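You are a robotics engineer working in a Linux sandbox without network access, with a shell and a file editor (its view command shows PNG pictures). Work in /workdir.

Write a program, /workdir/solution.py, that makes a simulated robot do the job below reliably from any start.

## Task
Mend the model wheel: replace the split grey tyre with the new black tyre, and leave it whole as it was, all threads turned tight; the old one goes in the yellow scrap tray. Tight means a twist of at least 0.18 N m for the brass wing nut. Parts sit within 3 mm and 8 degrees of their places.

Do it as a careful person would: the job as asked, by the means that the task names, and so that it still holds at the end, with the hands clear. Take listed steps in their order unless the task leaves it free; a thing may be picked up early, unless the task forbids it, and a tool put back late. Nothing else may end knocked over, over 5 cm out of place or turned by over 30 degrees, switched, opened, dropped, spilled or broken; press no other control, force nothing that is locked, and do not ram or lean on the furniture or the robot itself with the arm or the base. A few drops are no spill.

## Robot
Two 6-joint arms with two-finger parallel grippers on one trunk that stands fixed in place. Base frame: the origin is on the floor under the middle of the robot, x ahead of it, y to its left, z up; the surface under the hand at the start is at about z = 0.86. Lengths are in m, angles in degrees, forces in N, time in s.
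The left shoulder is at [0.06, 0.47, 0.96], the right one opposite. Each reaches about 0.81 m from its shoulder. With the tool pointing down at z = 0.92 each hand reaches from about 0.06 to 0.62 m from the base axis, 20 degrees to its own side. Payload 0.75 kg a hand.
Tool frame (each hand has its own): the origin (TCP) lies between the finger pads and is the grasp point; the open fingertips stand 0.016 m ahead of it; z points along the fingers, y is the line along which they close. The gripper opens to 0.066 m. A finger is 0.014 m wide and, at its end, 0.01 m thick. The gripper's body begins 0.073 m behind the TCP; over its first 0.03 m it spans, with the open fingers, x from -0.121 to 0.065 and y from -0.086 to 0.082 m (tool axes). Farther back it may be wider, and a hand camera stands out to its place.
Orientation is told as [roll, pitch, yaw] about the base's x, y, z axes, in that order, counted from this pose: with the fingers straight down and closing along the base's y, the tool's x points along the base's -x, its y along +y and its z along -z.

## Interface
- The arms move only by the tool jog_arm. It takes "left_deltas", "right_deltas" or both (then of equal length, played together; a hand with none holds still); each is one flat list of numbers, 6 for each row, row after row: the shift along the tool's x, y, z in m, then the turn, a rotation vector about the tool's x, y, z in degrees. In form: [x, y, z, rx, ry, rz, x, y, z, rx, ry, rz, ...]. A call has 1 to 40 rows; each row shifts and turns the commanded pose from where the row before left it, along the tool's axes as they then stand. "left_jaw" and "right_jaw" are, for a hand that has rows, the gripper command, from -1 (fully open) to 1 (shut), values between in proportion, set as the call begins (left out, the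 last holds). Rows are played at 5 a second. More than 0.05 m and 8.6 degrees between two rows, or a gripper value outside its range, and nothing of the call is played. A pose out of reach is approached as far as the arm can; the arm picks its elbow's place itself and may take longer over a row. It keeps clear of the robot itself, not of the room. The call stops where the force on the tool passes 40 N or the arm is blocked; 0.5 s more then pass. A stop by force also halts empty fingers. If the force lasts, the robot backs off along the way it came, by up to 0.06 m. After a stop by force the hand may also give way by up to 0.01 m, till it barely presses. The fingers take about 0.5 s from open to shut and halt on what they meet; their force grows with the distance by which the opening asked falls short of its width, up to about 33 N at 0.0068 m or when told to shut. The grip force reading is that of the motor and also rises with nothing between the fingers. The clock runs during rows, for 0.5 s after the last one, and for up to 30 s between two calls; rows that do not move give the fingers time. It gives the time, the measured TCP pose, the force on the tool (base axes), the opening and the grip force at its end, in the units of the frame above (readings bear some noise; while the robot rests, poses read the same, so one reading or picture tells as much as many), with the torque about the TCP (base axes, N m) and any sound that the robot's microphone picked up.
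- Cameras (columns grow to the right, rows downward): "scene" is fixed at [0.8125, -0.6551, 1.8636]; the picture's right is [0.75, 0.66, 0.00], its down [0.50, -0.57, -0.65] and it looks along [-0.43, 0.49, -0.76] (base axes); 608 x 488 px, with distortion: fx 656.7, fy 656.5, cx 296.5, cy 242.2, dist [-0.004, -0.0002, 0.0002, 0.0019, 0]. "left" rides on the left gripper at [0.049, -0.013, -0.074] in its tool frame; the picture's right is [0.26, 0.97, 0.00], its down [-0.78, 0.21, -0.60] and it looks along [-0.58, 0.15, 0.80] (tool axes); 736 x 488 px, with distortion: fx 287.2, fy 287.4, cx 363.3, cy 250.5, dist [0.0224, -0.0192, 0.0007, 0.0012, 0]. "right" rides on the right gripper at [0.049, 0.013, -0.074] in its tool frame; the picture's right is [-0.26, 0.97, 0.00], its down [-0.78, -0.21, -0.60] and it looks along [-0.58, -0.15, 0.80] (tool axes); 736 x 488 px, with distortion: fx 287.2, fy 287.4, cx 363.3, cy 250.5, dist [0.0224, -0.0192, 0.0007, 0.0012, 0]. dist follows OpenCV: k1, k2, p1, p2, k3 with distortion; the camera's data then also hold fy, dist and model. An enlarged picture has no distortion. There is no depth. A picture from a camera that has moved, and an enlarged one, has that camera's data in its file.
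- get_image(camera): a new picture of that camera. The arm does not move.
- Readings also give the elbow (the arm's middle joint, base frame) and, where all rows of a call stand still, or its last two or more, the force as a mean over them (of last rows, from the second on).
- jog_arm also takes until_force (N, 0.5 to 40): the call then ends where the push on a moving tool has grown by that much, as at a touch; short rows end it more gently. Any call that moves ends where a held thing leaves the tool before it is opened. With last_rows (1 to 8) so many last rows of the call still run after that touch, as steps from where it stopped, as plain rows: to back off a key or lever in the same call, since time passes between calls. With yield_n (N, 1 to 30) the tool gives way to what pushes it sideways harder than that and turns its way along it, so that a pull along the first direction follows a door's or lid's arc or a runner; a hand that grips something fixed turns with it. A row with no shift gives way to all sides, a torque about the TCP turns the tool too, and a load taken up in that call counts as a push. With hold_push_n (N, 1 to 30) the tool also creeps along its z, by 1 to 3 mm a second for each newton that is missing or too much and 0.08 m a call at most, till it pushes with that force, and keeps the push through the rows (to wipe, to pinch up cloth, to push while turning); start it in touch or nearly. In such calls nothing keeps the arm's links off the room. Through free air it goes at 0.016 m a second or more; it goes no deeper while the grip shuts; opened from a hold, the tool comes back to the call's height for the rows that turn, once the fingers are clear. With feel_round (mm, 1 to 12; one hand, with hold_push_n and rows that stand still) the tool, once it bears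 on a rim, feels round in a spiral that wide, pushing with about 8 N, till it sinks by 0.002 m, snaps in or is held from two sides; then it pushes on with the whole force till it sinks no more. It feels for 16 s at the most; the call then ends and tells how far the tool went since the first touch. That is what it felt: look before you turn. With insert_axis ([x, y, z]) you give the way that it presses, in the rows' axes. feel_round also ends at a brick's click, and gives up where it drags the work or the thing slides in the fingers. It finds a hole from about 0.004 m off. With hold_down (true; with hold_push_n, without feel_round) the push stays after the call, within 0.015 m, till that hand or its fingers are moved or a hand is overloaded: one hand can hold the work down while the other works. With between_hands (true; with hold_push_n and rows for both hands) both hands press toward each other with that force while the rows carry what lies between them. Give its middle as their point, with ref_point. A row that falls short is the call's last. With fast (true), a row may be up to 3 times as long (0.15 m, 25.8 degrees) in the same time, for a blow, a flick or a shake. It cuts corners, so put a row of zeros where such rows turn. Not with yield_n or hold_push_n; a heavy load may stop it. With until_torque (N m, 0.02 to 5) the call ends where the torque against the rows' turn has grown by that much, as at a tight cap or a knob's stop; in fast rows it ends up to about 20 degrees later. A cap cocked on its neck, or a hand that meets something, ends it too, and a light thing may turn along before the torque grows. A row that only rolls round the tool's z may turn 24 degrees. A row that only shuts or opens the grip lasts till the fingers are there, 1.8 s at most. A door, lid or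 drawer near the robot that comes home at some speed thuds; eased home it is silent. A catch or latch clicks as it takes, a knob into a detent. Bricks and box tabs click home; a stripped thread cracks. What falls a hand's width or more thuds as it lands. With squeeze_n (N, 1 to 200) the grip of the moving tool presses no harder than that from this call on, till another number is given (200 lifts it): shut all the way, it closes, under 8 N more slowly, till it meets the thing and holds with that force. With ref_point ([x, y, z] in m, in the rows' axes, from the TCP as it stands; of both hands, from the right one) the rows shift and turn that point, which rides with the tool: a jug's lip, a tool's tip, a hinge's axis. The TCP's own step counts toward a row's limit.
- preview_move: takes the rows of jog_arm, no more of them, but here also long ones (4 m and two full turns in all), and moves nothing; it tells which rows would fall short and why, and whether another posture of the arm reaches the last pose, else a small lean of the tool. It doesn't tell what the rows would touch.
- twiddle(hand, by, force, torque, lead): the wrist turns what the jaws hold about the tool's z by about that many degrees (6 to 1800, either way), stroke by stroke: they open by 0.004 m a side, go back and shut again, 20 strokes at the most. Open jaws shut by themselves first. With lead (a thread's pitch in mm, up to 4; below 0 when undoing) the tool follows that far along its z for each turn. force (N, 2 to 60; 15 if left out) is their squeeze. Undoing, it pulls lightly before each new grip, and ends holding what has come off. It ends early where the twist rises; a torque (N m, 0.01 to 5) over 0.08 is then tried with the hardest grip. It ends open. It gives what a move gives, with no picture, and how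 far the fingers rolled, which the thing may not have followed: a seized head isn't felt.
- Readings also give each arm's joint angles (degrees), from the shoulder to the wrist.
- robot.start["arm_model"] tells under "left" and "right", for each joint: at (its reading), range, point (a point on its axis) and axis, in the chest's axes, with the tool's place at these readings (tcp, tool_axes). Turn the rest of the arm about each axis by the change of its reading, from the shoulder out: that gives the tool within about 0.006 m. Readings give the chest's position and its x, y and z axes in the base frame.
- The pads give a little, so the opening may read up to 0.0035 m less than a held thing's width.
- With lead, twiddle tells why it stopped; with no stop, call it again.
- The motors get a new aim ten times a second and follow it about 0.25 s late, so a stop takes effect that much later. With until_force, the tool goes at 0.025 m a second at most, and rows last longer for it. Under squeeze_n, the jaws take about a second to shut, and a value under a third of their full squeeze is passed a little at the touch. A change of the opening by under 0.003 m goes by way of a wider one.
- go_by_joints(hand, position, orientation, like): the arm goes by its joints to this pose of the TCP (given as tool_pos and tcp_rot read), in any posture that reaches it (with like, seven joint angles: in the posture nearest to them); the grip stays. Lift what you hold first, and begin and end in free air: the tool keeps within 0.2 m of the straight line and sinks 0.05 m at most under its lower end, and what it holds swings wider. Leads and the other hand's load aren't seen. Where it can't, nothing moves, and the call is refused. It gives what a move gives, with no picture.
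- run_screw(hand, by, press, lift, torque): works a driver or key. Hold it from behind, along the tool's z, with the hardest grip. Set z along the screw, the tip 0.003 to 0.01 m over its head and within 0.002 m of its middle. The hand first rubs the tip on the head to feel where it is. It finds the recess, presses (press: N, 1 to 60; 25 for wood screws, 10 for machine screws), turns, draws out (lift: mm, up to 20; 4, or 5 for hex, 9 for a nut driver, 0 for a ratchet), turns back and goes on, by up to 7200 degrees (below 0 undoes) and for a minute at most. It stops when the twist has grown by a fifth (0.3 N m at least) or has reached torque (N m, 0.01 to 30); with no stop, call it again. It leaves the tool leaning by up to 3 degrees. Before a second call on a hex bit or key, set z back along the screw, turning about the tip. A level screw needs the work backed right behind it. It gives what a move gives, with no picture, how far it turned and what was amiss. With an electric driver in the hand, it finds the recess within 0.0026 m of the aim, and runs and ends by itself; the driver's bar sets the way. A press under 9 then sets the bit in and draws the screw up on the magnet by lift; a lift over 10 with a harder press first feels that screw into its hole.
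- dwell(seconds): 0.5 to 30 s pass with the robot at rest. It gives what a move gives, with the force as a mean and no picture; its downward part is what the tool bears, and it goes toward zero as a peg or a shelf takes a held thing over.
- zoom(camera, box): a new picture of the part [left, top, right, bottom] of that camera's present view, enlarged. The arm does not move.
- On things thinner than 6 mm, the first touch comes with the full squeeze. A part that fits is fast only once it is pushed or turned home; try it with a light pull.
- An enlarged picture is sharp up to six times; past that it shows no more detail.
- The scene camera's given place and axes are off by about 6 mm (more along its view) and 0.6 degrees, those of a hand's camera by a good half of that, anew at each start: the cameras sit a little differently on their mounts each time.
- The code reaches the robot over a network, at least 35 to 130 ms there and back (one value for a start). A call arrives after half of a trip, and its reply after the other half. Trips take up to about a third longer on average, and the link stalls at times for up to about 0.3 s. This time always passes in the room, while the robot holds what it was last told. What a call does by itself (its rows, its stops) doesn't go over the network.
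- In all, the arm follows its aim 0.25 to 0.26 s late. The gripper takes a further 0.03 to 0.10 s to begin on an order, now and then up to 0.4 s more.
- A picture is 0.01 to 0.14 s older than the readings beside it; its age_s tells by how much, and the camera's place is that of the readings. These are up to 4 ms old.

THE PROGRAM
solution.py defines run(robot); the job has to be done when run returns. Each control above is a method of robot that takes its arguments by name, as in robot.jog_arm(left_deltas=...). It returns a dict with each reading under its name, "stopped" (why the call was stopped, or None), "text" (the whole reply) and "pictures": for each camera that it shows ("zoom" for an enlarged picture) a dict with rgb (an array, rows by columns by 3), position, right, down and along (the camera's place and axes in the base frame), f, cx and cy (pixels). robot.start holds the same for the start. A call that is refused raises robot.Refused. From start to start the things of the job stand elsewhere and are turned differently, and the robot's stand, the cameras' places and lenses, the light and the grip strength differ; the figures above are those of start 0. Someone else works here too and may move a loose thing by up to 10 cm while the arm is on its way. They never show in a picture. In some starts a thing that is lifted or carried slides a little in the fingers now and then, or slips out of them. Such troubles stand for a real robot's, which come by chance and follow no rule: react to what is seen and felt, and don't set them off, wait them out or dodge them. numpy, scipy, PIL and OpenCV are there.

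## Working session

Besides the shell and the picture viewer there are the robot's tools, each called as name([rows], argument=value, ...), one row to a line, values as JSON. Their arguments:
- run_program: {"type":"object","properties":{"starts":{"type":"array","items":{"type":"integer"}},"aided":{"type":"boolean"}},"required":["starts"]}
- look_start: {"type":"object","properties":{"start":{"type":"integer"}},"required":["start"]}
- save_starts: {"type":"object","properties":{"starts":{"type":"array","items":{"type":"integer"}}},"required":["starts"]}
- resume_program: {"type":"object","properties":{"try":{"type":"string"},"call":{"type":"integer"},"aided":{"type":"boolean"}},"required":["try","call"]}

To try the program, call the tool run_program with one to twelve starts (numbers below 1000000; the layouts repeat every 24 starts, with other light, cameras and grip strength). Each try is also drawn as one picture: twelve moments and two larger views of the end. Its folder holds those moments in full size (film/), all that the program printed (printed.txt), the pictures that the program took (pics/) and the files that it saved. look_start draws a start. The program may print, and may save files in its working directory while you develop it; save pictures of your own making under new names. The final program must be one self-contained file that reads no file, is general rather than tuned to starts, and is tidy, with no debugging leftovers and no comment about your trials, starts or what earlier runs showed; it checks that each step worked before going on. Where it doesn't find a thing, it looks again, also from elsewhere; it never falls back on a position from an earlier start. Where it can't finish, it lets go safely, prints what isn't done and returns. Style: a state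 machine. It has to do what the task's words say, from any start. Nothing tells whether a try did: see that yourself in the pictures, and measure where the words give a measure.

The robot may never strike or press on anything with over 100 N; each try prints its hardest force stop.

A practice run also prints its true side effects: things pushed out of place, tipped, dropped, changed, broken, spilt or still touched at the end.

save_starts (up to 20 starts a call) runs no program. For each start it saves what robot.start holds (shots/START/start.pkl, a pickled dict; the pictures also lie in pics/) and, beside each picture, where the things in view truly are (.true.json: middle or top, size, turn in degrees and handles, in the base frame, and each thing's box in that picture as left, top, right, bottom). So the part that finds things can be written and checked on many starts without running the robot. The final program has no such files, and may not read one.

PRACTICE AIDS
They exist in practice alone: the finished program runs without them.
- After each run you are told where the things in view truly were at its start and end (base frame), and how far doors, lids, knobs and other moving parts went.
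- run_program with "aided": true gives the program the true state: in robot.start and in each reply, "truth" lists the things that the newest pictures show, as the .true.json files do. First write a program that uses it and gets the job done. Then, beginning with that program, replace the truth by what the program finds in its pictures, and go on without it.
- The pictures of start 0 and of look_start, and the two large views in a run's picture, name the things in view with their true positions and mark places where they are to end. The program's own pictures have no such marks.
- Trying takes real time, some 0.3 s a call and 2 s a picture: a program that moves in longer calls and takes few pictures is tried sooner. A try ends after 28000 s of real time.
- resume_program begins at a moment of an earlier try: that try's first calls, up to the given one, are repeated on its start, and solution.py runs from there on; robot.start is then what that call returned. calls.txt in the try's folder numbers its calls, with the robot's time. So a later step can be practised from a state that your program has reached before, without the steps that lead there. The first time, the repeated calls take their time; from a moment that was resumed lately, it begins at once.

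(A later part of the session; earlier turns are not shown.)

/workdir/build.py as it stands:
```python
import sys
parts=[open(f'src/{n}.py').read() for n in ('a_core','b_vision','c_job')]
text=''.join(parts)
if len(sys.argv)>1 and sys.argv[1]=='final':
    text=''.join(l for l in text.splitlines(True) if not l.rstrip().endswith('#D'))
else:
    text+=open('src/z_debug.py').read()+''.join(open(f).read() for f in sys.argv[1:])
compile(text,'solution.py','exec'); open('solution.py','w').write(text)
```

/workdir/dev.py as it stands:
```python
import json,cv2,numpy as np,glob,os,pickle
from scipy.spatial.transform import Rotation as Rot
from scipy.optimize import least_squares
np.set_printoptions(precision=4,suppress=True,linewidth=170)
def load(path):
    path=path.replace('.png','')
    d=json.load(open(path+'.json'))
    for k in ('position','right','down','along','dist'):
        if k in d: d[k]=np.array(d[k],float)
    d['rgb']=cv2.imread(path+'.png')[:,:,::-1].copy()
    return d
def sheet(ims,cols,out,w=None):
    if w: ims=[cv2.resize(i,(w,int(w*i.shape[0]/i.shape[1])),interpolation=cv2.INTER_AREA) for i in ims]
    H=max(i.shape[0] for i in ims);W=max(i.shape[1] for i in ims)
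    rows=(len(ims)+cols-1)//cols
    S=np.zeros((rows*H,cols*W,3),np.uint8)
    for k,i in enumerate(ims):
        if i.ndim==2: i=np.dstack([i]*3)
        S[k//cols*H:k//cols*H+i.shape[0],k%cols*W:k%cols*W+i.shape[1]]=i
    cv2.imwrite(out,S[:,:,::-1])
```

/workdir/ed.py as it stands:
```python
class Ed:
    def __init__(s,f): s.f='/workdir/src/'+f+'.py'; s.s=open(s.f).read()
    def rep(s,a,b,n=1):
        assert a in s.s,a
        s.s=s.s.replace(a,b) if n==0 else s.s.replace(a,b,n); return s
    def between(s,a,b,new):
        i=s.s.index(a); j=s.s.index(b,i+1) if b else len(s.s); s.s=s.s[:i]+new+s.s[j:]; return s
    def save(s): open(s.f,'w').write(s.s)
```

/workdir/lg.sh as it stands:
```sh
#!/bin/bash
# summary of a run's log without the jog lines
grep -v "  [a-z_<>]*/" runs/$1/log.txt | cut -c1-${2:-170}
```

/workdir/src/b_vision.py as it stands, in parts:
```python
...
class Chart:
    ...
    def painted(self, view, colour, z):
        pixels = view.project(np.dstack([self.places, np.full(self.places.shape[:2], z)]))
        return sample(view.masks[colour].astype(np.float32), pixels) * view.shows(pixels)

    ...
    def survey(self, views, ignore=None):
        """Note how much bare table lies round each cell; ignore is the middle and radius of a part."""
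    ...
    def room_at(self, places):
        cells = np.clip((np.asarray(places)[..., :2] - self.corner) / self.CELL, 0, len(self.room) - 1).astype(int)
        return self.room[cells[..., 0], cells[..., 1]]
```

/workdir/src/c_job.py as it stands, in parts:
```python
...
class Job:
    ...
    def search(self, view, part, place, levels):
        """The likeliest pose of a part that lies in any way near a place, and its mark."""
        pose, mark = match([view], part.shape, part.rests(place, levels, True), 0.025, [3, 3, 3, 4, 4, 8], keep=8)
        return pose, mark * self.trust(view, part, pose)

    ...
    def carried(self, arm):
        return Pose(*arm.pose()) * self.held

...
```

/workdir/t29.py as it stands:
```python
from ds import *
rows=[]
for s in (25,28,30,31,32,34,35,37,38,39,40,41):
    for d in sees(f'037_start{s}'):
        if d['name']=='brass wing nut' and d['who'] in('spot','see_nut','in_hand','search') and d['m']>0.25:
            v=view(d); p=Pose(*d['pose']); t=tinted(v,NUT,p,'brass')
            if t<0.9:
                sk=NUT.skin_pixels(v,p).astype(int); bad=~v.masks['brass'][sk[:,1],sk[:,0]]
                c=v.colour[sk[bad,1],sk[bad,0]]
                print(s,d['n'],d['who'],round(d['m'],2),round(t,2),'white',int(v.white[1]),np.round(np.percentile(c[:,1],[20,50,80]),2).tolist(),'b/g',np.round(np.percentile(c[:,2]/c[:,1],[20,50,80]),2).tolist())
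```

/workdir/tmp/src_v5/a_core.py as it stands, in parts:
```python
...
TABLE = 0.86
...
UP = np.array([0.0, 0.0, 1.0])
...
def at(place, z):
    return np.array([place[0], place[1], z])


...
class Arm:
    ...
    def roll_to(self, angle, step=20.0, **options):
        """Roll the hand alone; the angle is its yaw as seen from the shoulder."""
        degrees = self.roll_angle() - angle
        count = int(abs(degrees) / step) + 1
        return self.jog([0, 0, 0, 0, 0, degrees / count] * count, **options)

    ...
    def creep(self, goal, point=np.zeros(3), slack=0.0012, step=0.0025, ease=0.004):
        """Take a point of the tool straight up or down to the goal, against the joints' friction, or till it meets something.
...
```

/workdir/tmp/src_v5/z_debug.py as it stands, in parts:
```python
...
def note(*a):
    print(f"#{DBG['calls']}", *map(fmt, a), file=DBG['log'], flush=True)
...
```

```bash
cd /workdir && for s in 25 28 30 31 32 34 35 37 38 39 40 41; do echo -n "$s: "; grep -h "^#[0-9]* spot \[\|#[0-9]* axle" runs/037_start$s/log.txt | cut -d' ' -f2- | sed 's/ off.*//' | tr '\n' ' ' | cut -c1-260; echo; done; python3 - <<'E'
import cv2
from dev import sheet
ims=[cv2.imread(f'runs/037_start{s}/pics/000_scene.png')[100:420,60:560,::-1] for s in (25,31,34,38,40,32)]
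sheet(ims,3,'tmp/s.png',520)
E
```

```text
25: axle [406.2 -62.1 860. ] spot [ 0.032 -0.1    0.05 ] 0.0688 0.0903 spot [-0.02  -0.138  0.05 ] 0.0568 0.1514 

28: axle [407.1 -76.4 860. ] spot [-0.032 -0.1    0.05 ] 0.0652 0.134 spot [ 0.032 -0.1    0.05 ] 0.064 0.0893 spot [-0.088  0.076  0.05 ] 0.0439 0.0278 

30: axle [399.4  71.4 860. ] spot [0.058 0.198 0.05 ] 0.0519 0.13 spot [0.086 0.084 0.05 ] 0.0564 0.0513 

31: axle [445.5  80.9 860. ] spot [0.068 0.08  0.05 ] 0.0523 0.0247 spot [0.102 0.138 0.05 ] 0.0559 0.0267 

32: axle [ 451.4 -118.2  860. ] spot [-0.054 -0.09   0.05 ] 0.0524 0.1438 spot [ 0.038 -0.098  0.05 ] 0.0584 0.0758 spot [-0.072  0.084  0.05 ] 0.058 0.0085 

34: axle [404.6  35.2 860. ] spot [-0.086  0.06   0.05 ] 0.038 0.1102 spot [0.09  0.054 0.05 ] 0.0555 -0.0131 

35: axle [391.9  30.8 860. ] spot [-0.096 -0.042  0.05 ] 0.052 0.0316 spot [0.114 0.18  0.05 ] 0.0571 0.05 spot [0.102 0.08  0.05 ] 0.0539 0.0043 

37: axle [394.  -67.2 860. ] spot [-0.068 -0.08   0.05 ] 0.0544 0.1506 spot [-0.014 -0.148  0.05 ] 0.0563 0.1589 spot [-0.07   0.086  0.05 ] 0.0572 0.0197 

38: axle [399.9  28.6 860. ] spot [-0.084  0.064  0.05 ] 0.052 0.1203 spot [0.078 0.07  0.05 ] 0.0563 0.0214 spot [-0.068 -0.08   0.05 ] 0.056 -0.0065 spot [0.076 0.072 0.05 ] 0.0519 0.0241 

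39: axle [402.8  83.4 860. ] spot [0.078 0.074 0.05 ] 0.0532 0.0504 spot [-0.07  -0.078  0.05 ] 0.0555 0.0387 spot [0.086 0.146 0.05 ] 0.0648 0.0808 

40: axle [403.6  28.6 860. ] spot [-0.086  0.06   0.05 ] 0.0495 0.1142 spot [0.072 0.078 0.05 ] 0.0564 0.0278 

41: axle [403.2 -69.8 860. ] spot [-0.032 -0.1    0.05 ] 0.0671 0.1385 spot [-0.032 -0.1    0.05 ] 0.0671 0.1385 spot [-0.076  0.086  0.05 ] 0.0636 0.0164 
```

View /workdir/tmp/s.png

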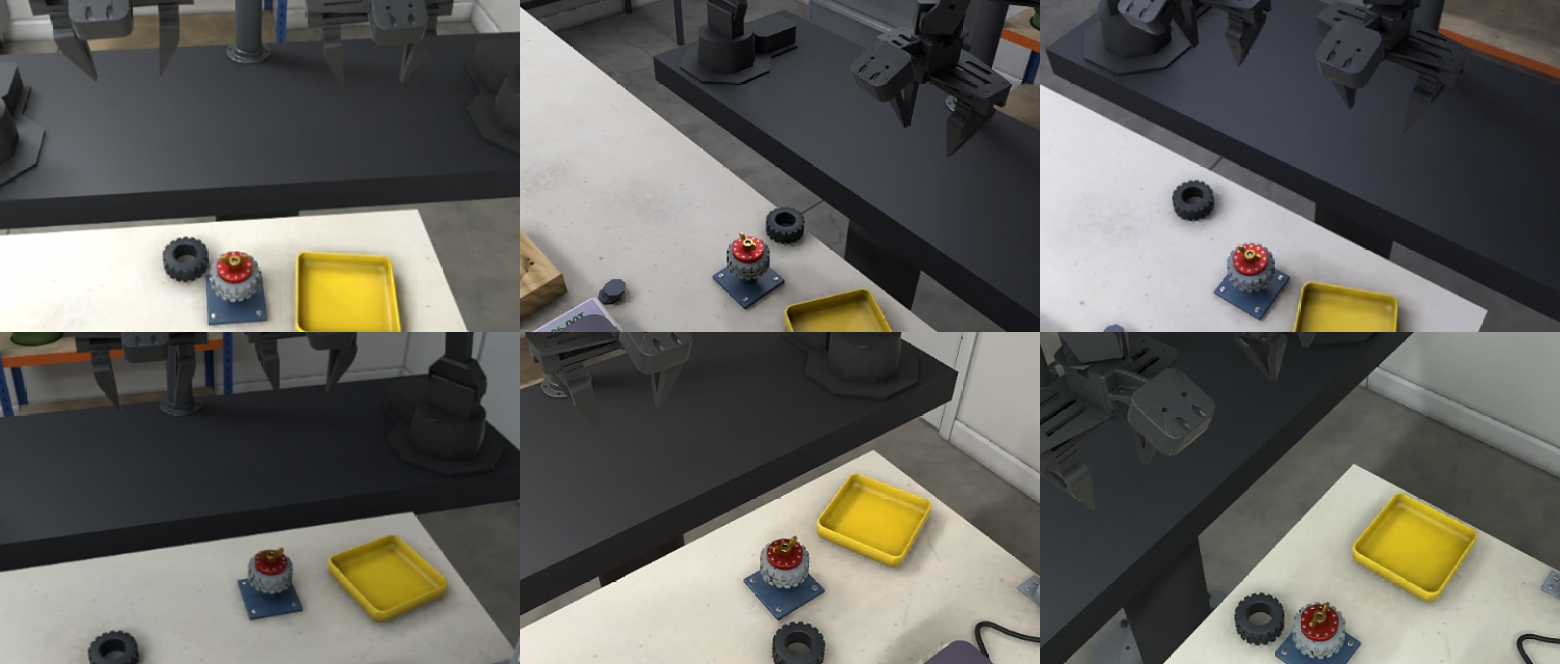

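```bash
cd /workdir && ./lg.sh 037_start34 140 | awk -F'[# ]' '$2>=245 && $2<=620' | grep -v see_nut | head -60; awk -F'[# ]' '$2>=285 && $2<=620' runs/037_start34/log.txt | python3 -c "
import sys,re
for l in sys.stdin:
    m=re.search(r'F=\[([^\]]*)\]',l)
    if m:
        f=[float(x) for x in m.group(1).split()]
        if abs(f[1])>4 or abs(f[2])>7: print(l[:170].rstrip())
"
```

```text
#245 SEE27 search brass wing nut [-106.5   61.8  856.1] tilt 1.9 yaw 172 m=0.70 
#245 == remove_ring call 245 t=296 real=413
#248 grasp bead ring left square_grasps roll 6.6 lean [-0. -0.] cost 3.6
#253 SEE28 spot red bead ring [ -0.1   0.1 918.4] tilt 0.2 yaw 0 m=0.72 
#253 grasp bead ring left square_grasps roll 6.6 lean [-0. -0.] cost 3.3
#287 spot [0.09  0.054 0.05 ] 0.0555 -0.0131
#291 SEE29 in_hand red bead ring [ 92.   52.6 898.4] tilt 5.9 yaw 3 m=0.82 
#291 held bead ring [ 0.7  0.  20.9] [-0.089 -0.314] 135.0
#306 let go bead ring tilt 4.1
#308 SEE30 spot red bead ring [ 89.6  54.6 860.6] tilt 0.3 yaw 3 m=0.82 
#308 == remove_ring call 308 t=352 real=489
#308 == scrap_tyre call 308 t=352 real=489
#311 grasp grey tyre left square_grasps roll 6.6 lean [-0. -0.] cost 0.3296
#317 SEE31 spot grey tyre [  0.1   0.  894.1] tilt 0.4 yaw -0 m=0.51 
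#317 grasp grey tyre left square_grasps roll 6.6 lean [-0. -0.] cost 0.7688
#359 SEE32 in_hand grey tyre [ -1.3   1.2 948.7] tilt 1.8 yaw -1 m=0.59 
#359 held grey tyre [-0.2 -0.  16. ] [-0.5 -0.6] 135.9
#365 tray [  1.4 137.7 860. ] 25.0 0.9779 None
#369 SEE33 in_hand grey tyre [  5.1 134.  903.3] tilt 5.3 yaw 1 m=0.56 
#369 held grey tyre [-0.2 -0.  16.1] [-0.5 -0.5] 137.6
#382 let go grey tyre tilt 1.1353
#384 SEE34 spot grey tyre [  4.3 141.7 864.1] tilt 0.2 yaw 1 m=0.58 
#384 == scrap_tyre call 384 t=418 real=566
#384 == fit_tyre call 384 t=418 real=566
#389 SEE35 spot rim [  0.1   0.2 889.8] tilt 0.4 yaw -0 m=0.71 
#392 grasp black tyre left square_grasps roll -26.4 lean [-17.5   8.7] cost 26.1
#397 SEE36 spot black tyre [ -58.3 -147.1  859.8] tilt 0.7 yaw 2 m=0.62 
#397 grasp black tyre left square_grasps roll -26.2 lean [-17.6   8.7] cost 26.0
#420 SEE37 in_hand black tyre [ -57.6 -148.4  885.5] tilt 2.1 yaw -2 m=0.63 
#420 held black tyre [ 5.4 -0.3 24.8] [-21.2   0.7] 92.1
#425 SEE38 in_hand black tyre [  1.4  -0.8 971.9] tilt 6.8 yaw 36 m=0.65 
#425 held black tyre [ 5.3 -0.3 24.9] [-21.2   0.7] 92.0
#458 came to 0.8943
#463 SEE39 spot black tyre [  0.2  -0.7 894.1] tilt 0.3 yaw 36 m=0.46 
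#463 == fit_tyre call 463 t=489 real=652
#463 == fit_ring call 463 t=489 real=652
#466 grasp bead ring left square_grasps roll -3.8 lean [-0. -0.] cost 0.4971
#472 SEE40 spot red bead ring [ 89.5  54.3 860.8] tilt 1.9 yaw 3 m=0.79 
#472 grasp bead ring left square_grasps roll -3.8 lean [-0. -0.] cost 2.1
#493 SEE41 in_hand red bead ring [ 86.8  55.2 880.3] tilt 0.7 yaw 3 m=0.82 
#493 held bead ring [ 1.  -0.1 18.9] [-2.7 -0.2] 132.0
#498 SEE42 in_hand red bead ring [  0.1  -1.  955.2] tilt 2.9 yaw -4 m=0.82 
#498 held bead ring [ 1.1 -0.1 18.8] [-2.8 -0.2] 132.1
#530 came to 0.9182
#534 SEE43 spot red bead ring [  0.2   0.4 918.4] tilt 0.5 yaw -4 m=0.74 
#534 == fit_ring call 534 t=551 real=729
#534 == start_nut call 534 t=551 real=729
#537 grasp wing nut left square_grasps roll 49.0 lean [-0. -0.] cost 28.4
#544 SEE44 spot brass wing nut [-107.9   62.4  858.5] tilt 1.7 yaw 172 m=0.69 
#544 grasp wing nut left square_grasps roll 49.4 lean [-0. -0.] cost 28.2
#568 SEE45 in_hand brass wing nut [-109.4   63.6  884.2] tilt 1.5 yaw 172 m=0.71 
#568 held wing nut [ 0.6  0.1 18.3] [-2.1 -1.2] 0.0514
#573 SEE46 in_hand brass wing nut [  2.6  -0.9 957.7] tilt 5.2 yaw -93 m=0.71 
#573 held wing nut [ 0.5  0.  18.5] [-2.4 -0.6] 0.3975
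#585 came to 0.9312
#590 == drive_nut call 590 t=606 real=808
#378   put_down/creep/nudge l foot=[  3.1 136.3 865.1] lean=[-1.4  0.4] roll=-0 aim=[-2.2  2.  -9.8] gap=56.0 F=[-4.7 -1.4  7.1] Tz=0.04
#457   put_on/creep/nudge l foot=[  0.1  -0.6 894.4] lean=[ 0.2 -0. ] roll=-0 aim=[ -0.9  -0.3 -11.4] gap=56.5 F=[-8.4 -0.4  7.7] Tz=0.01
#585   put_on/creep/nudge l foot=[ -0.1  -0.1 931.2] lean=[-2.2 -0.1] roll=140 aim=[-0.3 -1.5 -7.9] gap=13.0 F=[ 5.2  1.  10.1] Tz=0.03
#587   _run_code/start_nut/nudge l foot=[ -0.3  -0.6 930.1] lean=[-2.9 -3.1] roll=-140 aim=[-0.6 -0.4  1.2] gap=13.0 F=[10.4  0.8  7.6] Tz=0.01
#602   _run_code/drive_nut/roll_to l foot=[  0.3  -1.3 930.1] lean=[-1.6 -3.9] roll=-110 aim=[-0.3  1.6  2. ] gap=13.1 F=[7.6 0.8 7.1] Tz=0.03
```

```bash
cd /workdir && cat > tmp/e.py <<'E'
from ed import Ed
v=Ed('b_vision')
v.rep("        glint = (self.rgb[..., :2].min(axis=2) > 247) & (g > 1.04)\n","        glint = (g > 0.95) & (b < 0.87 * g) | (g > 1.04) & (self.rgb[..., :2].min(axis=2) > 247)\n")
v.rep("(5.3, 10), (7, 7), (1, 17","(5.3, 10), (7, 3), (7, 7), (1, 17")
v.between("    def survey(self","    def room_at(",'''    def survey(self, views, ignore=None):
        """Note how much bare table lies round each cell, and how far off its edge is; ignore is the middle and radius of a part."""
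        bare = np.max([self.painted(view, 'table', TABLE) for view in views], axis=0) > 0.5
        if ignore:
            bare |= np.linalg.norm(self.places - ignore[0][:2], axis=-1) < ignore[1]
        closed = (cv2.morphologyEx(bare.astype(np.uint8), cv2.MORPH_CLOSE, np.ones((size, size), np.uint8)) for size in (3, 75))
        self.room, self.inland = (cv2.distanceTransform(np.pad(cells, 1), cv2.DIST_L2, 5)[1:-1, 1:-1] * self.CELL for cells in closed)
        return self

''')
v.save()
c=Ed('c_job')
c.rep("""                 - 0.5 * away - 4 * np.maximum(0.105 - away, 0) - (chart.room < radius + 0.005))""",
"""                 + np.minimum(chart.inland, 0.1) - 0.5 * away - 4 * np.maximum(0.105 - away, 0) - (chart.room < radius + 0.005))""")
c.rep("note('spot', places[cell] - self.axle, chart.room[cell], spare[cell])","note('spot', places[cell] - self.axle, chart.room[cell], spare[cell], chart.inland[cell])")
c.rep("""            if ended or high and len(heights) > 5 and sum(heights[-2:]) - sum(heights[-6:-4]) < 0.0024:
""","""            level = len(heights) > 5 and sum(heights[-2:]) - sum(heights[-6:-4]) < 0.0024
            if high and (ended or level or self.carried(arm).place[2] > nut.entry):
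""")
c.rep("""            ended = arm.roll_to(110, 12, until_torque=0.25)['stopped'] if high else arm.roll_to(110)['stopped']
""","""            ended = (arm.roll_to(110, 12, until_torque=0.25) if high else arm.roll_to(110))['stopped']
""")
c.save()
E
PYTHONPATH=. python3 tmp/e.py && python3 build.py && python3 t29.py; for s in 25 28 30 31 32 35 37 38 39 40 41; do echo -n "$s "; grep "undo_nut/roll_to.*foot" runs/037_start$s/log.txt | sed 's/.*foot=\[\([^]]*\)\].*Tz=\([^ ]*\) \(.\{0,8\}\).*/\1 \3/' | awk '{printf "%s%s ", $3,$4}'; echo; grep -h heights runs/037_start$s/log.txt | head -1 | cut -c1-170; done
```

```text
25 15 see_nut 0.66 0.9 white 207 [0.15, 0.18, 0.2] b/g [0.4, 0.56, 0.67]
25 16 see_nut 0.65 0.9 white 199 [0.14, 0.18, 0.21] b/g [0.42, 0.52, 0.66]
25 17 see_nut 0.68 0.9 white 187 [0.13, 0.18, 0.2] b/g [0.39, 0.54, 0.63]
25 22 see_nut 0.69 0.89 white 203 [0.16, 0.21, 0.23] b/g [0.45, 0.59, 0.69]
28 14 see_nut 0.71 0.9 white 182 [0.12, 0.17, 0.2] b/g [0.37, 0.47, 0.67]
28 15 see_nut 0.73 0.88 white 189 [0.13, 0.18, 0.21] b/g [0.36, 0.51, 0.73]
28 16 see_nut 0.73 0.9 white 189 [0.13, 0.19, 0.23] b/g [0.41, 0.51, 0.7]
28 17 see_nut 0.74 0.88 white 192 [0.14, 0.19, 0.23] b/g [0.37, 0.49, 0.72]
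28 18 see_nut 0.73 0.9 white 182 [0.14, 0.21, 0.24] b/g [0.42, 0.53, 0.75]
28 20 see_nut 0.74 0.9 white 189 [0.16, 0.21, 0.26] b/g [0.42, 0.57, 0.73]
28 21 see_nut 0.72 0.88 white 200 [0.17, 0.22, 0.27] b/g [0.43, 0.54, 0.77]
30 49 see_nut 0.74 0.89 white 201 [0.12, 0.14, 0.22] b/g [0.4, 0.53, 0.65]
30 50 see_nut 0.72 0.88 white 218 [0.12, 0.17, 0.22] b/g [0.31, 0.45, 0.76]
30 51 see_nut 0.71 0.89 white 218 [0.12, 0.16, 0.2] b/g [0.32, 0.41, 0.73]
30 52 see_nut 0.68 0.89 white 218 [0.11, 0.16, 0.22] b/g [0.31, 0.44, 0.76]
30 54 see_nut 0.68 0.88 white 218 [0.1, 0.15, 0.18] b/g [0.35, 0.47, 0.64]
30 55 see_nut 0.68 0.89 white 218 [0.1, 0.15, 0.19] b/g [0.35, 0.47, 0.63]
30 56 see_nut 0.68 0.88 white 218 [0.1, 0.14, 0.2] b/g [0.34, 0.46, 0.7]
30 57 see_nut 0.7 0.88 white 213 [0.08, 0.12, 0.18] b/g [0.33, 0.46, 0.68]
30 62 spot 0.69 0.89 white 216 [0.07, 0.08, 0.11] b/g [0.34, 0.41, 0.45]
31 26 see_nut 0.58 0.89 white 161 [0.16, 0.18, 0.21] b/g [0.44, 0.59, 0.69]
31 49 see_nut 0.69 0.88 white 169 [0.11, 0.13, 0.21] b/g [0.37, 0.48, 0.64]
31 50 see_nut 0.67 0.88 white 161 [0.09, 0.11, 0.14] b/g [0.39, 0.5, 0.68]
31 51 see_nut 0.67 0.88 white 177 [0.09, 0.13, 0.19] b/g [0.36, 0.54, 0.84]
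31 52 see_nut 0.63 0.88 white 186 [0.09, 0.12, 0.15] b/g [0.33, 0.41, 0.65]
31 53 see_nut 0.66 0.88 white 171 [0.09, 0.12, 0.14] b/g [0.33, 0.41, 0.69]
31 54 see_nut 0.67 0.88 white 192 [0.09, 0.12, 0.15] b/g [0.3, 0.39, 0.7]
31 55 see_nut 0.65 0.88 white 170 [0.07, 0.11, 0.15] b/g [0.36, 0.43, 0.71]
31 56 see_nut 0.65 0.88 white 169 [0.07, 0.11, 0.17] b/g [0.38, 0.52, 0.68]
31 57 see_nut 0.68 0.88 white 169 [0.07, 0.11, 0.15] b/g [0.39, 0.46, 0.67]
31 58 see_nut 0.65 0.88 white 174 [0.07, 0.11, 0.14] b/g [0.38, 0.5, 0.67]
31 59 see_nut 0.63 0.88 white 171 [0.05, 0.11, 0.14] b/g [0.4, 0.51, 0.6]
31 60 see_nut 0.67 0.9 white 179 [0.06, 0.08, 0.16] b/g [0.4, 0.5, 0.66]
32 14 see_nut 0.73 0.9 white 247 [0.14, 0.18, 0.2] b/g [0.43, 0.53, 0.73]
32 15 see_nut 0.73 0.9 white 238 [0.13, 0.19, 0.21] b/g [0.4, 0.54, 0.71]
32 16 see_nut 0.72 0.9 white 240 [0.15, 0.2, 0.22] b/g [0.45, 0.56, 0.72]
32 18 see_nut 0.74 0.88 white 242 [0.15, 0.2, 0.23] b/g [0.43, 0.56, 0.73]
32 20 see_nut 0.75 0.9 white 249 [0.16, 0.22, 0.25] b/g [0.47, 0.6, 0.76]
32 22 see_nut 0.75 0.9 white 229 [0.18, 0.22, 0.26] b/g [0.47, 0.63, 0.78]
32 23 see_nut 0.76 0.9 white 249 [0.16, 0.21, 0.25] b/g [0.47, 0.61, 0.78]
32 24 see_nut 0.75 0.88 white 235 [0.19, 0.24, 0.29] b/g [0.48, 0.64, 0.79]
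32 26 see_nut 0.76 0.9 white 226 [0.18, 0.23, 0.26] b/g [0.47, 0.64, 0.78]
32 61 see_nut 0.6 0.79 white 257 [0.18, 0.24, 1.0] b/g [0.42, 0.85, 1.03]
32 62 see_nut 0.6 0.76 white 257 [0.16, 0.22, 1.0] b/g [0.4, 0.78, 0.94]
32 63 see_nut 0.6 0.75 white 257 [0.16, 0.21, 1.0] b/g [0.4, 0.78, 1.02]
32 64 see_nut 0.6 0.73 white 257 [0.15, 0.19, 1.0] b/g [0.33, 0.76, 1.07]
32 65 see_nut 0.57 0.73 white 257 [0.15, 0.19, 1.0] b/g [0.35, 0.72, 1.07]
32 66 see_nut 0.61 0.77 white 257 [0.13, 0.18, 1.0] b/g [0.34, 0.74, 1.01]
32 67 see_nut 0.58 0.74 white 257 [0.16, 0.26, 1.0] b/g [0.38, 0.75, 1.07]
32 68 see_nut 0.52 0.72 white 257 [0.12, 0.17, 1.0] b/g [0.3, 0.7, 1.07]
32 69 see_nut 0.58 0.74 white 257 [0.13, 0.26, 1.0] b/g [0.36, 0.8, 1.06]
32 70 see_nut 0.58 0.71 white 257 [0.11, 0.16, 1.0] b/g [0.28, 0.68, 1.07]
34 14 see_nut 0.58 0.88 white 213 [0.09, 0.12, 0.15] b/g [0.41, 0.47, 0.58]
34 17 see_nut 0.58 0.89 white 204 [0.1, 0.13, 0.15] b/g [0.43, 0.56, 0.66]
34 25 search 0.51 0.89 white 225 [0.06, 0.14, 0.3] b/g [0.36, 0.5, 0.77]
34 26 spot 0.5 0.88 white 225 [0.07, 0.09, 0.28] b/g [0.27, 0.32, 0.91]
34 49 see_nut 0.7 0.9 white 221 [0.11, 0.13, 0.18] b/g [0.39, 0.61, 0.79]
34 58 see_nut 0.67 0.88 white 225 [0.08, 0.11, 0.13] b/g [0.44, 0.56, 0.78]
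34 60 spot 0.71 0.89 white 207 [0.04, 0.05, 0.07] b/g [0.43, 0.5, 0.57]
35 11 see_nut 0.65 0.9 white 196 [0.09, 0.11, 0.13] b/g [0.39, 0.45, 0.51]
35 13 see_nut 0.7 0.9 white 175 [0.08, 0.1, 0.13] b/g [0.33, 0.43, 0.58]
35 18 see_nut 0.59 0.86 white 175 [0.11, 0.12, 0.16] b/g [0.36, 0.47, 0.56]
35 24 see_nut 0.56 0.86 white 175 [0.13, 0.16, 0.19] b/g [0.37, 0.55, 0.68]
35 27 in_hand 0.36 0.86 white 182 [0.12, 1.04, 1.04] b/g [0.85, 1.0, 1.0]
35 56 see_nut 0.55 0.84 white 179 [0.08, 0.1, 0.19] b/g [0.3, 0.36, 0.61]
35 63 see_nut 0.69 0.89 white 198 [0.06, 0.08, 0.13] b/g [0.34, 0.45, 0.6]
35 65 see_nut 0.66 0.88 white 185 [0.06, 0.09, 0.14] b/g [0.46, 0.52, 0.68]
38 13 see_nut 0.7 0.89 white 183 [0.1, 0.12, 0.12] b/g [0.33, 0.45, 0.65]
38 70 see_nut 0.73 0.9 white 208 [0.09, 0.15, 0.2] b/g [0.28, 0.55, 0.76]
38 77 see_nut 0.72 0.9 white 211 [0.05, 0.1, 0.21] b/g [0.33, 0.54, 0.86]
38 78 see_nut 0.71 0.89 white 211 [0.07, 0.09, 0.13] b/g [0.36, 0.55, 0.71]
38 80 spot 0.69 0.88 white 219 [0.07, 0.07, 0.1] b/g [0.32, 0.4, 0.49]
39 53 see_nut 0.71 0.88 white 238 [0.13, 0.15, 0.21] b/g [0.41, 0.55, 0.66]
39 54 see_nut 0.7 0.88 white 257 [0.1, 0.13, 0.17] b/g [0.34, 0.49, 0.68]
39 55 see_nut 0.72 0.89 white 257 [0.1, 0.14, 0.21] b/g [0.32, 0.54, 0.83]
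39 56 see_nut 0.67 0.88 white 253 [0.1, 0.14, 0.19] b/g [0.33, 0.46, 0.74]
39 57 see_nut 0.69 0.89 white 257 [0.1, 0.14, 0.18] b/g [0.33, 0.43, 0.79]
39 58 see_nut 0.67 0.88 white 257 [0.1, 0.15, 0.2] b/g [0.38, 0.49, 0.67]
39 59 see_nut 0.68 0.89 white 252 [0.09, 0.13, 0.17] b/g [0.33, 0.46, 0.73]
39 60 see_nut 0.66 0.88 white 257 [0.08, 0.13, 0.18] b/g [0.33, 0.51, 0.68]
39 61 see_nut 0.66 0.88 white 257 [0.08, 0.12, 0.16] b/g [0.32, 0.49, 0.68]
39 62 see_nut 0.68 0.88 white 257 [0.08, 0.12, 0.15] b/g [0.35, 0.49, 0.74]
39 63 see_nut 0.65 0.89 white 257 [0.06, 0.12, 0.16] b/g [0.37, 0.48, 0.66]
39 66 spot 0.7 0.89 white 256 [0.05, 0.07, 0.1] b/g [0.3, 0.35, 0.46]
40 13 see_nut 0.73 0.9 white 188 [0.11, 0.14, 0.16] b/g [0.32, 0.46, 0.56]
40 52 in_hand 0.73 0.9 white 203 [0.21, 1.2, 1.21] b/g [0.72, 0.92, 0.95]
40 54 see_nut 0.71 0.89 white 205 [0.12, 0.15, 0.19] b/g [0.35, 0.54, 0.65]
40 56 see_nut 0.71 0.9 white 222 [0.1, 0.16, 0.23] b/g [0.38, 0.56, 0.81]
40 58 see_nut 0.65 0.89 white 219 [0.1, 0.15, 0.23] b/g [0.33, 0.42, 0.77]
40 59 see_nut 0.69 0.88 white 223 [0.09, 0.13, 0.22] b/g [0.33, 0.53, 0.74]
40 60 see_nut 0.7 0.88 white 219 [0.09, 0.15, 0.2] b/g [0.3, 0.45, 0.71]
40 61 see_nut 0.7 0.88 white 229 [0.08, 0.15, 0.21] b/g [0.3, 0.55, 0.82]
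40 62 see_nut 0.59 0.89 white 215 [0.07, 0.13, 0.18] b/g [0.36, 0.49, 0.75]
40 64 see_nut 0.67 0.89 white 235 [0.07, 0.13, 0.19] b/g [0.36, 0.55, 0.74]
40 65 see_nut 0.69 0.89 white 229 [0.07, 0.09, 0.13] b/g [0.37, 0.47, 0.59]
40 67 spot 0.68 0.89 white 207 [0.05, 0.08, 0.11] b/g [0.29, 0.36, 0.47]
41 12 see_nut 0.69 0.89 white 182 [0.1, 0.14, 0.17] b/g [0.34, 0.49, 0.62]
41 13 see_nut 0.73 0.88 white 186 [0.1, 0.14, 0.17] b/g [0.37, 0.5, 0.61]
41 14 see_nut 0.72 0.88 white 178 [0.1, 0.15, 0.19] b/g [0.39, 0.55, 0.71]
41 15 see_nut 0.66 0.89 white 195 [0.11, 0.15, 0.18] b/g [0.37, 0.5, 0.65]
41 16 see_nut 0.73 0.88 white 181 [0.11, 0.15, 0.18] b/g [0.36, 0.53, 0.68]
41 17 see_nut 0.69 0.89 white 178 [0.12, 0.15, 0.2] b/g [0.38, 0.53, 0.65]
41 18 see_nut 0.73 0.89 white 184 [0.12, 0.16, 0.21] b/g [0.39, 0.59, 0.74]
41 19 see_nut 0.65 0.88 white 178 [0.13, 0.16, 0.2] b/g [0.39, 0.52, 0.7]
41 22 see_nut 0.74 0.88 white 178 [0.16, 0.19, 0.23] b/g [0.45, 0.55, 0.76]
41 23 see_nut 0.74 0.89 white 178 [0.16, 0.22, 0.26] b/g [0.43, 0.54, 0.79]
41 25 see_nut 0.74 0.9 white 186 [0.13, 0.21, 0.27] b/g [0.42, 0.61, 0.75]
41 77 spot 0.62 0.9 white 179 [0.1, 0.12, 0.16] b/g [0.32, 0.36, 0.5]
25 924.3 926.8 927. 927.5 928. 928.6 929.3 929.7 930.3 930.5 930.8 932.1 931.8 932.1 932.1 931.7 
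#197 heights [923.4 926.2 926.7 927.3 927.8 928.2 928.9 929.3 929.8 930.2 930.7 931.4 931.9 931.8 931.8 931.8] None
28 924.6 927.6 927.9 928.6 929. 929.1 930. 930.1 930.7 931.4 931.8 932. 932.2 932.4 932.8 
#166 heights [924.  927.3 927.6 928.  928.8 929.  929.4 929.9 930.3 931.  931.6 931.7 932.3 932.5 932.3] None
30 924.8 926.2 926.9 927.2 928. 928.2 929. 929.5 930.1 930.2 930.8 931.4 932. 931.1 932.1 931.9 
#189 heights [924.7 925.8 926.5 926.9 927.6 927.9 928.4 929.1 929.7 929.8 930.5 931.  931.8 931.7 931.8 931.9] None
31 924.4 926. 928.1 927.4 927.8 928.4 928.9 929.8 930.1 930.5 930.9 931.7 931.7 930.7 931.7 931.4 
#182 heights [924.  925.7 926.7 926.8 927.7 928.  928.6 929.1 929.7 930.1 930.7 931.2 931.6 931.8 931.7 931.7] None
32 924.7 926.4 927.2 928.1 928.5 929. 929.4 930. 930.5 930.9 931.1 931.6 931.8 932.9 932. 932.9 
#183 heights [924.2 926.3 926.7 927.8 928.  928.8 929.2 929.8 930.1 930.8 931.  931.2 932.  932.5 932.  932. ] None
35 925. 926.3 926.5 927.1 927.6 928.5 928.6 929. 929.4 930.1 929.9 931.3 931.4 932.7 931.7stopped 
#199 heights [924.8 925.7 926.3 926.8 927.1 927.9 928.2 928.6 929.1 929.8 930.1 930.9 931.2 931.4 931.6] stopped in row 5 (left hand): the torque grew by the amount asked
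37 924. 927.3 926.9 927.5 927.8 928.3 928.8 929.7 930.4 930.9 931.5 931.7 931.6 932.1 931.8 
#196 heights [923.6 926.3 926.5 927.2 927.6 928.3 928.4 929.3 929.9 930.5 931.1 931.3 931.8 932.  931.8] None
38 926.1 926.8 927.4 928.4 928.9 928.6 929.4 929.7 930.6 931.1 931.3 932. 932.5 932.7 932.9 931.8 
#174 heights [925.6 926.3 926.8 927.9 928.3 928.3 928.8 929.2 929.8 930.3 931.  931.4 932.  932.2 931.9 932.1] None
39 925.4 926.6 926.9 927.8 928. 928.7 929.4 929.6 930.2 931. 931.5 931.9 932.6 932.1 932.9 932.2 
#144 heights [925.4 926.1 926.6 927.2 927.7 928.2 928.8 929.3 929.7 930.5 930.8 931.4 931.8 932.1 932.2 932.1] None
40 925.1 926.5 927.1 928.1 928.2 928.9 929.5 929.9 930.4 931. 931.1 931.7 932.3 934. 933.2 931.1 
#180 heights [925.  925.9 926.9 927.5 927.8 928.4 929.  929.2 930.  930.7 930.7 931.3 931.9 932.1 932.2 932.1] None
41 925.3 927.6 928.1 928.4 929.1 932.1 930.1 930.5 930.9 931.4 931.8 932. 933.2 935.4 932.8 933.6 
#216 heights [925.  927.3 927.9 928.1 928.6 928.9 929.8 930.1 930.6 931.1 931.6 931.5 932.3 932.6 932.7 932.3] None
```

```bash
cd /workdir && cat > tmp/e.py <<'E'
from ed import Ed
v=Ed('b_vision')
v.rep("(5.3, 10), (7, 3), (7, 7), (1, 17","(5.3, 10), (7, 7), (1, 17")
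v.save()
c=Ed('c_job')
c.rep("arm.creep(foot - 0.001 * UP, self.held.place)","arm.creep(at(foot, heights[-1]), self.held.place)")
c.save()
E
PYTHONPATH=. python3 tmp/e.py && python3 build.py && python3 t29.py | awk '$5<0.7' | head; cat > chk.sh <<'E'
#!/bin/bash
# mishaps and weak sightings of a run
for d in runs/$1_start*; do echo "--- $d $(grep -c . $d/log.txt) lines; spots $(grep -h '^#[0-9]* spot \[' $d/log.txt | sed 's/.*\[\(.*\) 0.05 *\].* \([^ ]*\)$/(\1|\2)/' | tr -s ' ' | tr '\n' ' ')"; grep -v "  [a-z_<>]*/" $d/log.txt | awk '/MISHAP/{print substr($0,1,110)} /SEE/ && !/search|calibrate|find_wheel/ {split($0,a,"m="); if (a[2]+0<0.42) print substr($0,1,110)}' | head -${2:-8}; done
E
chmod +x chk.sh
```

```text
(no output)
```

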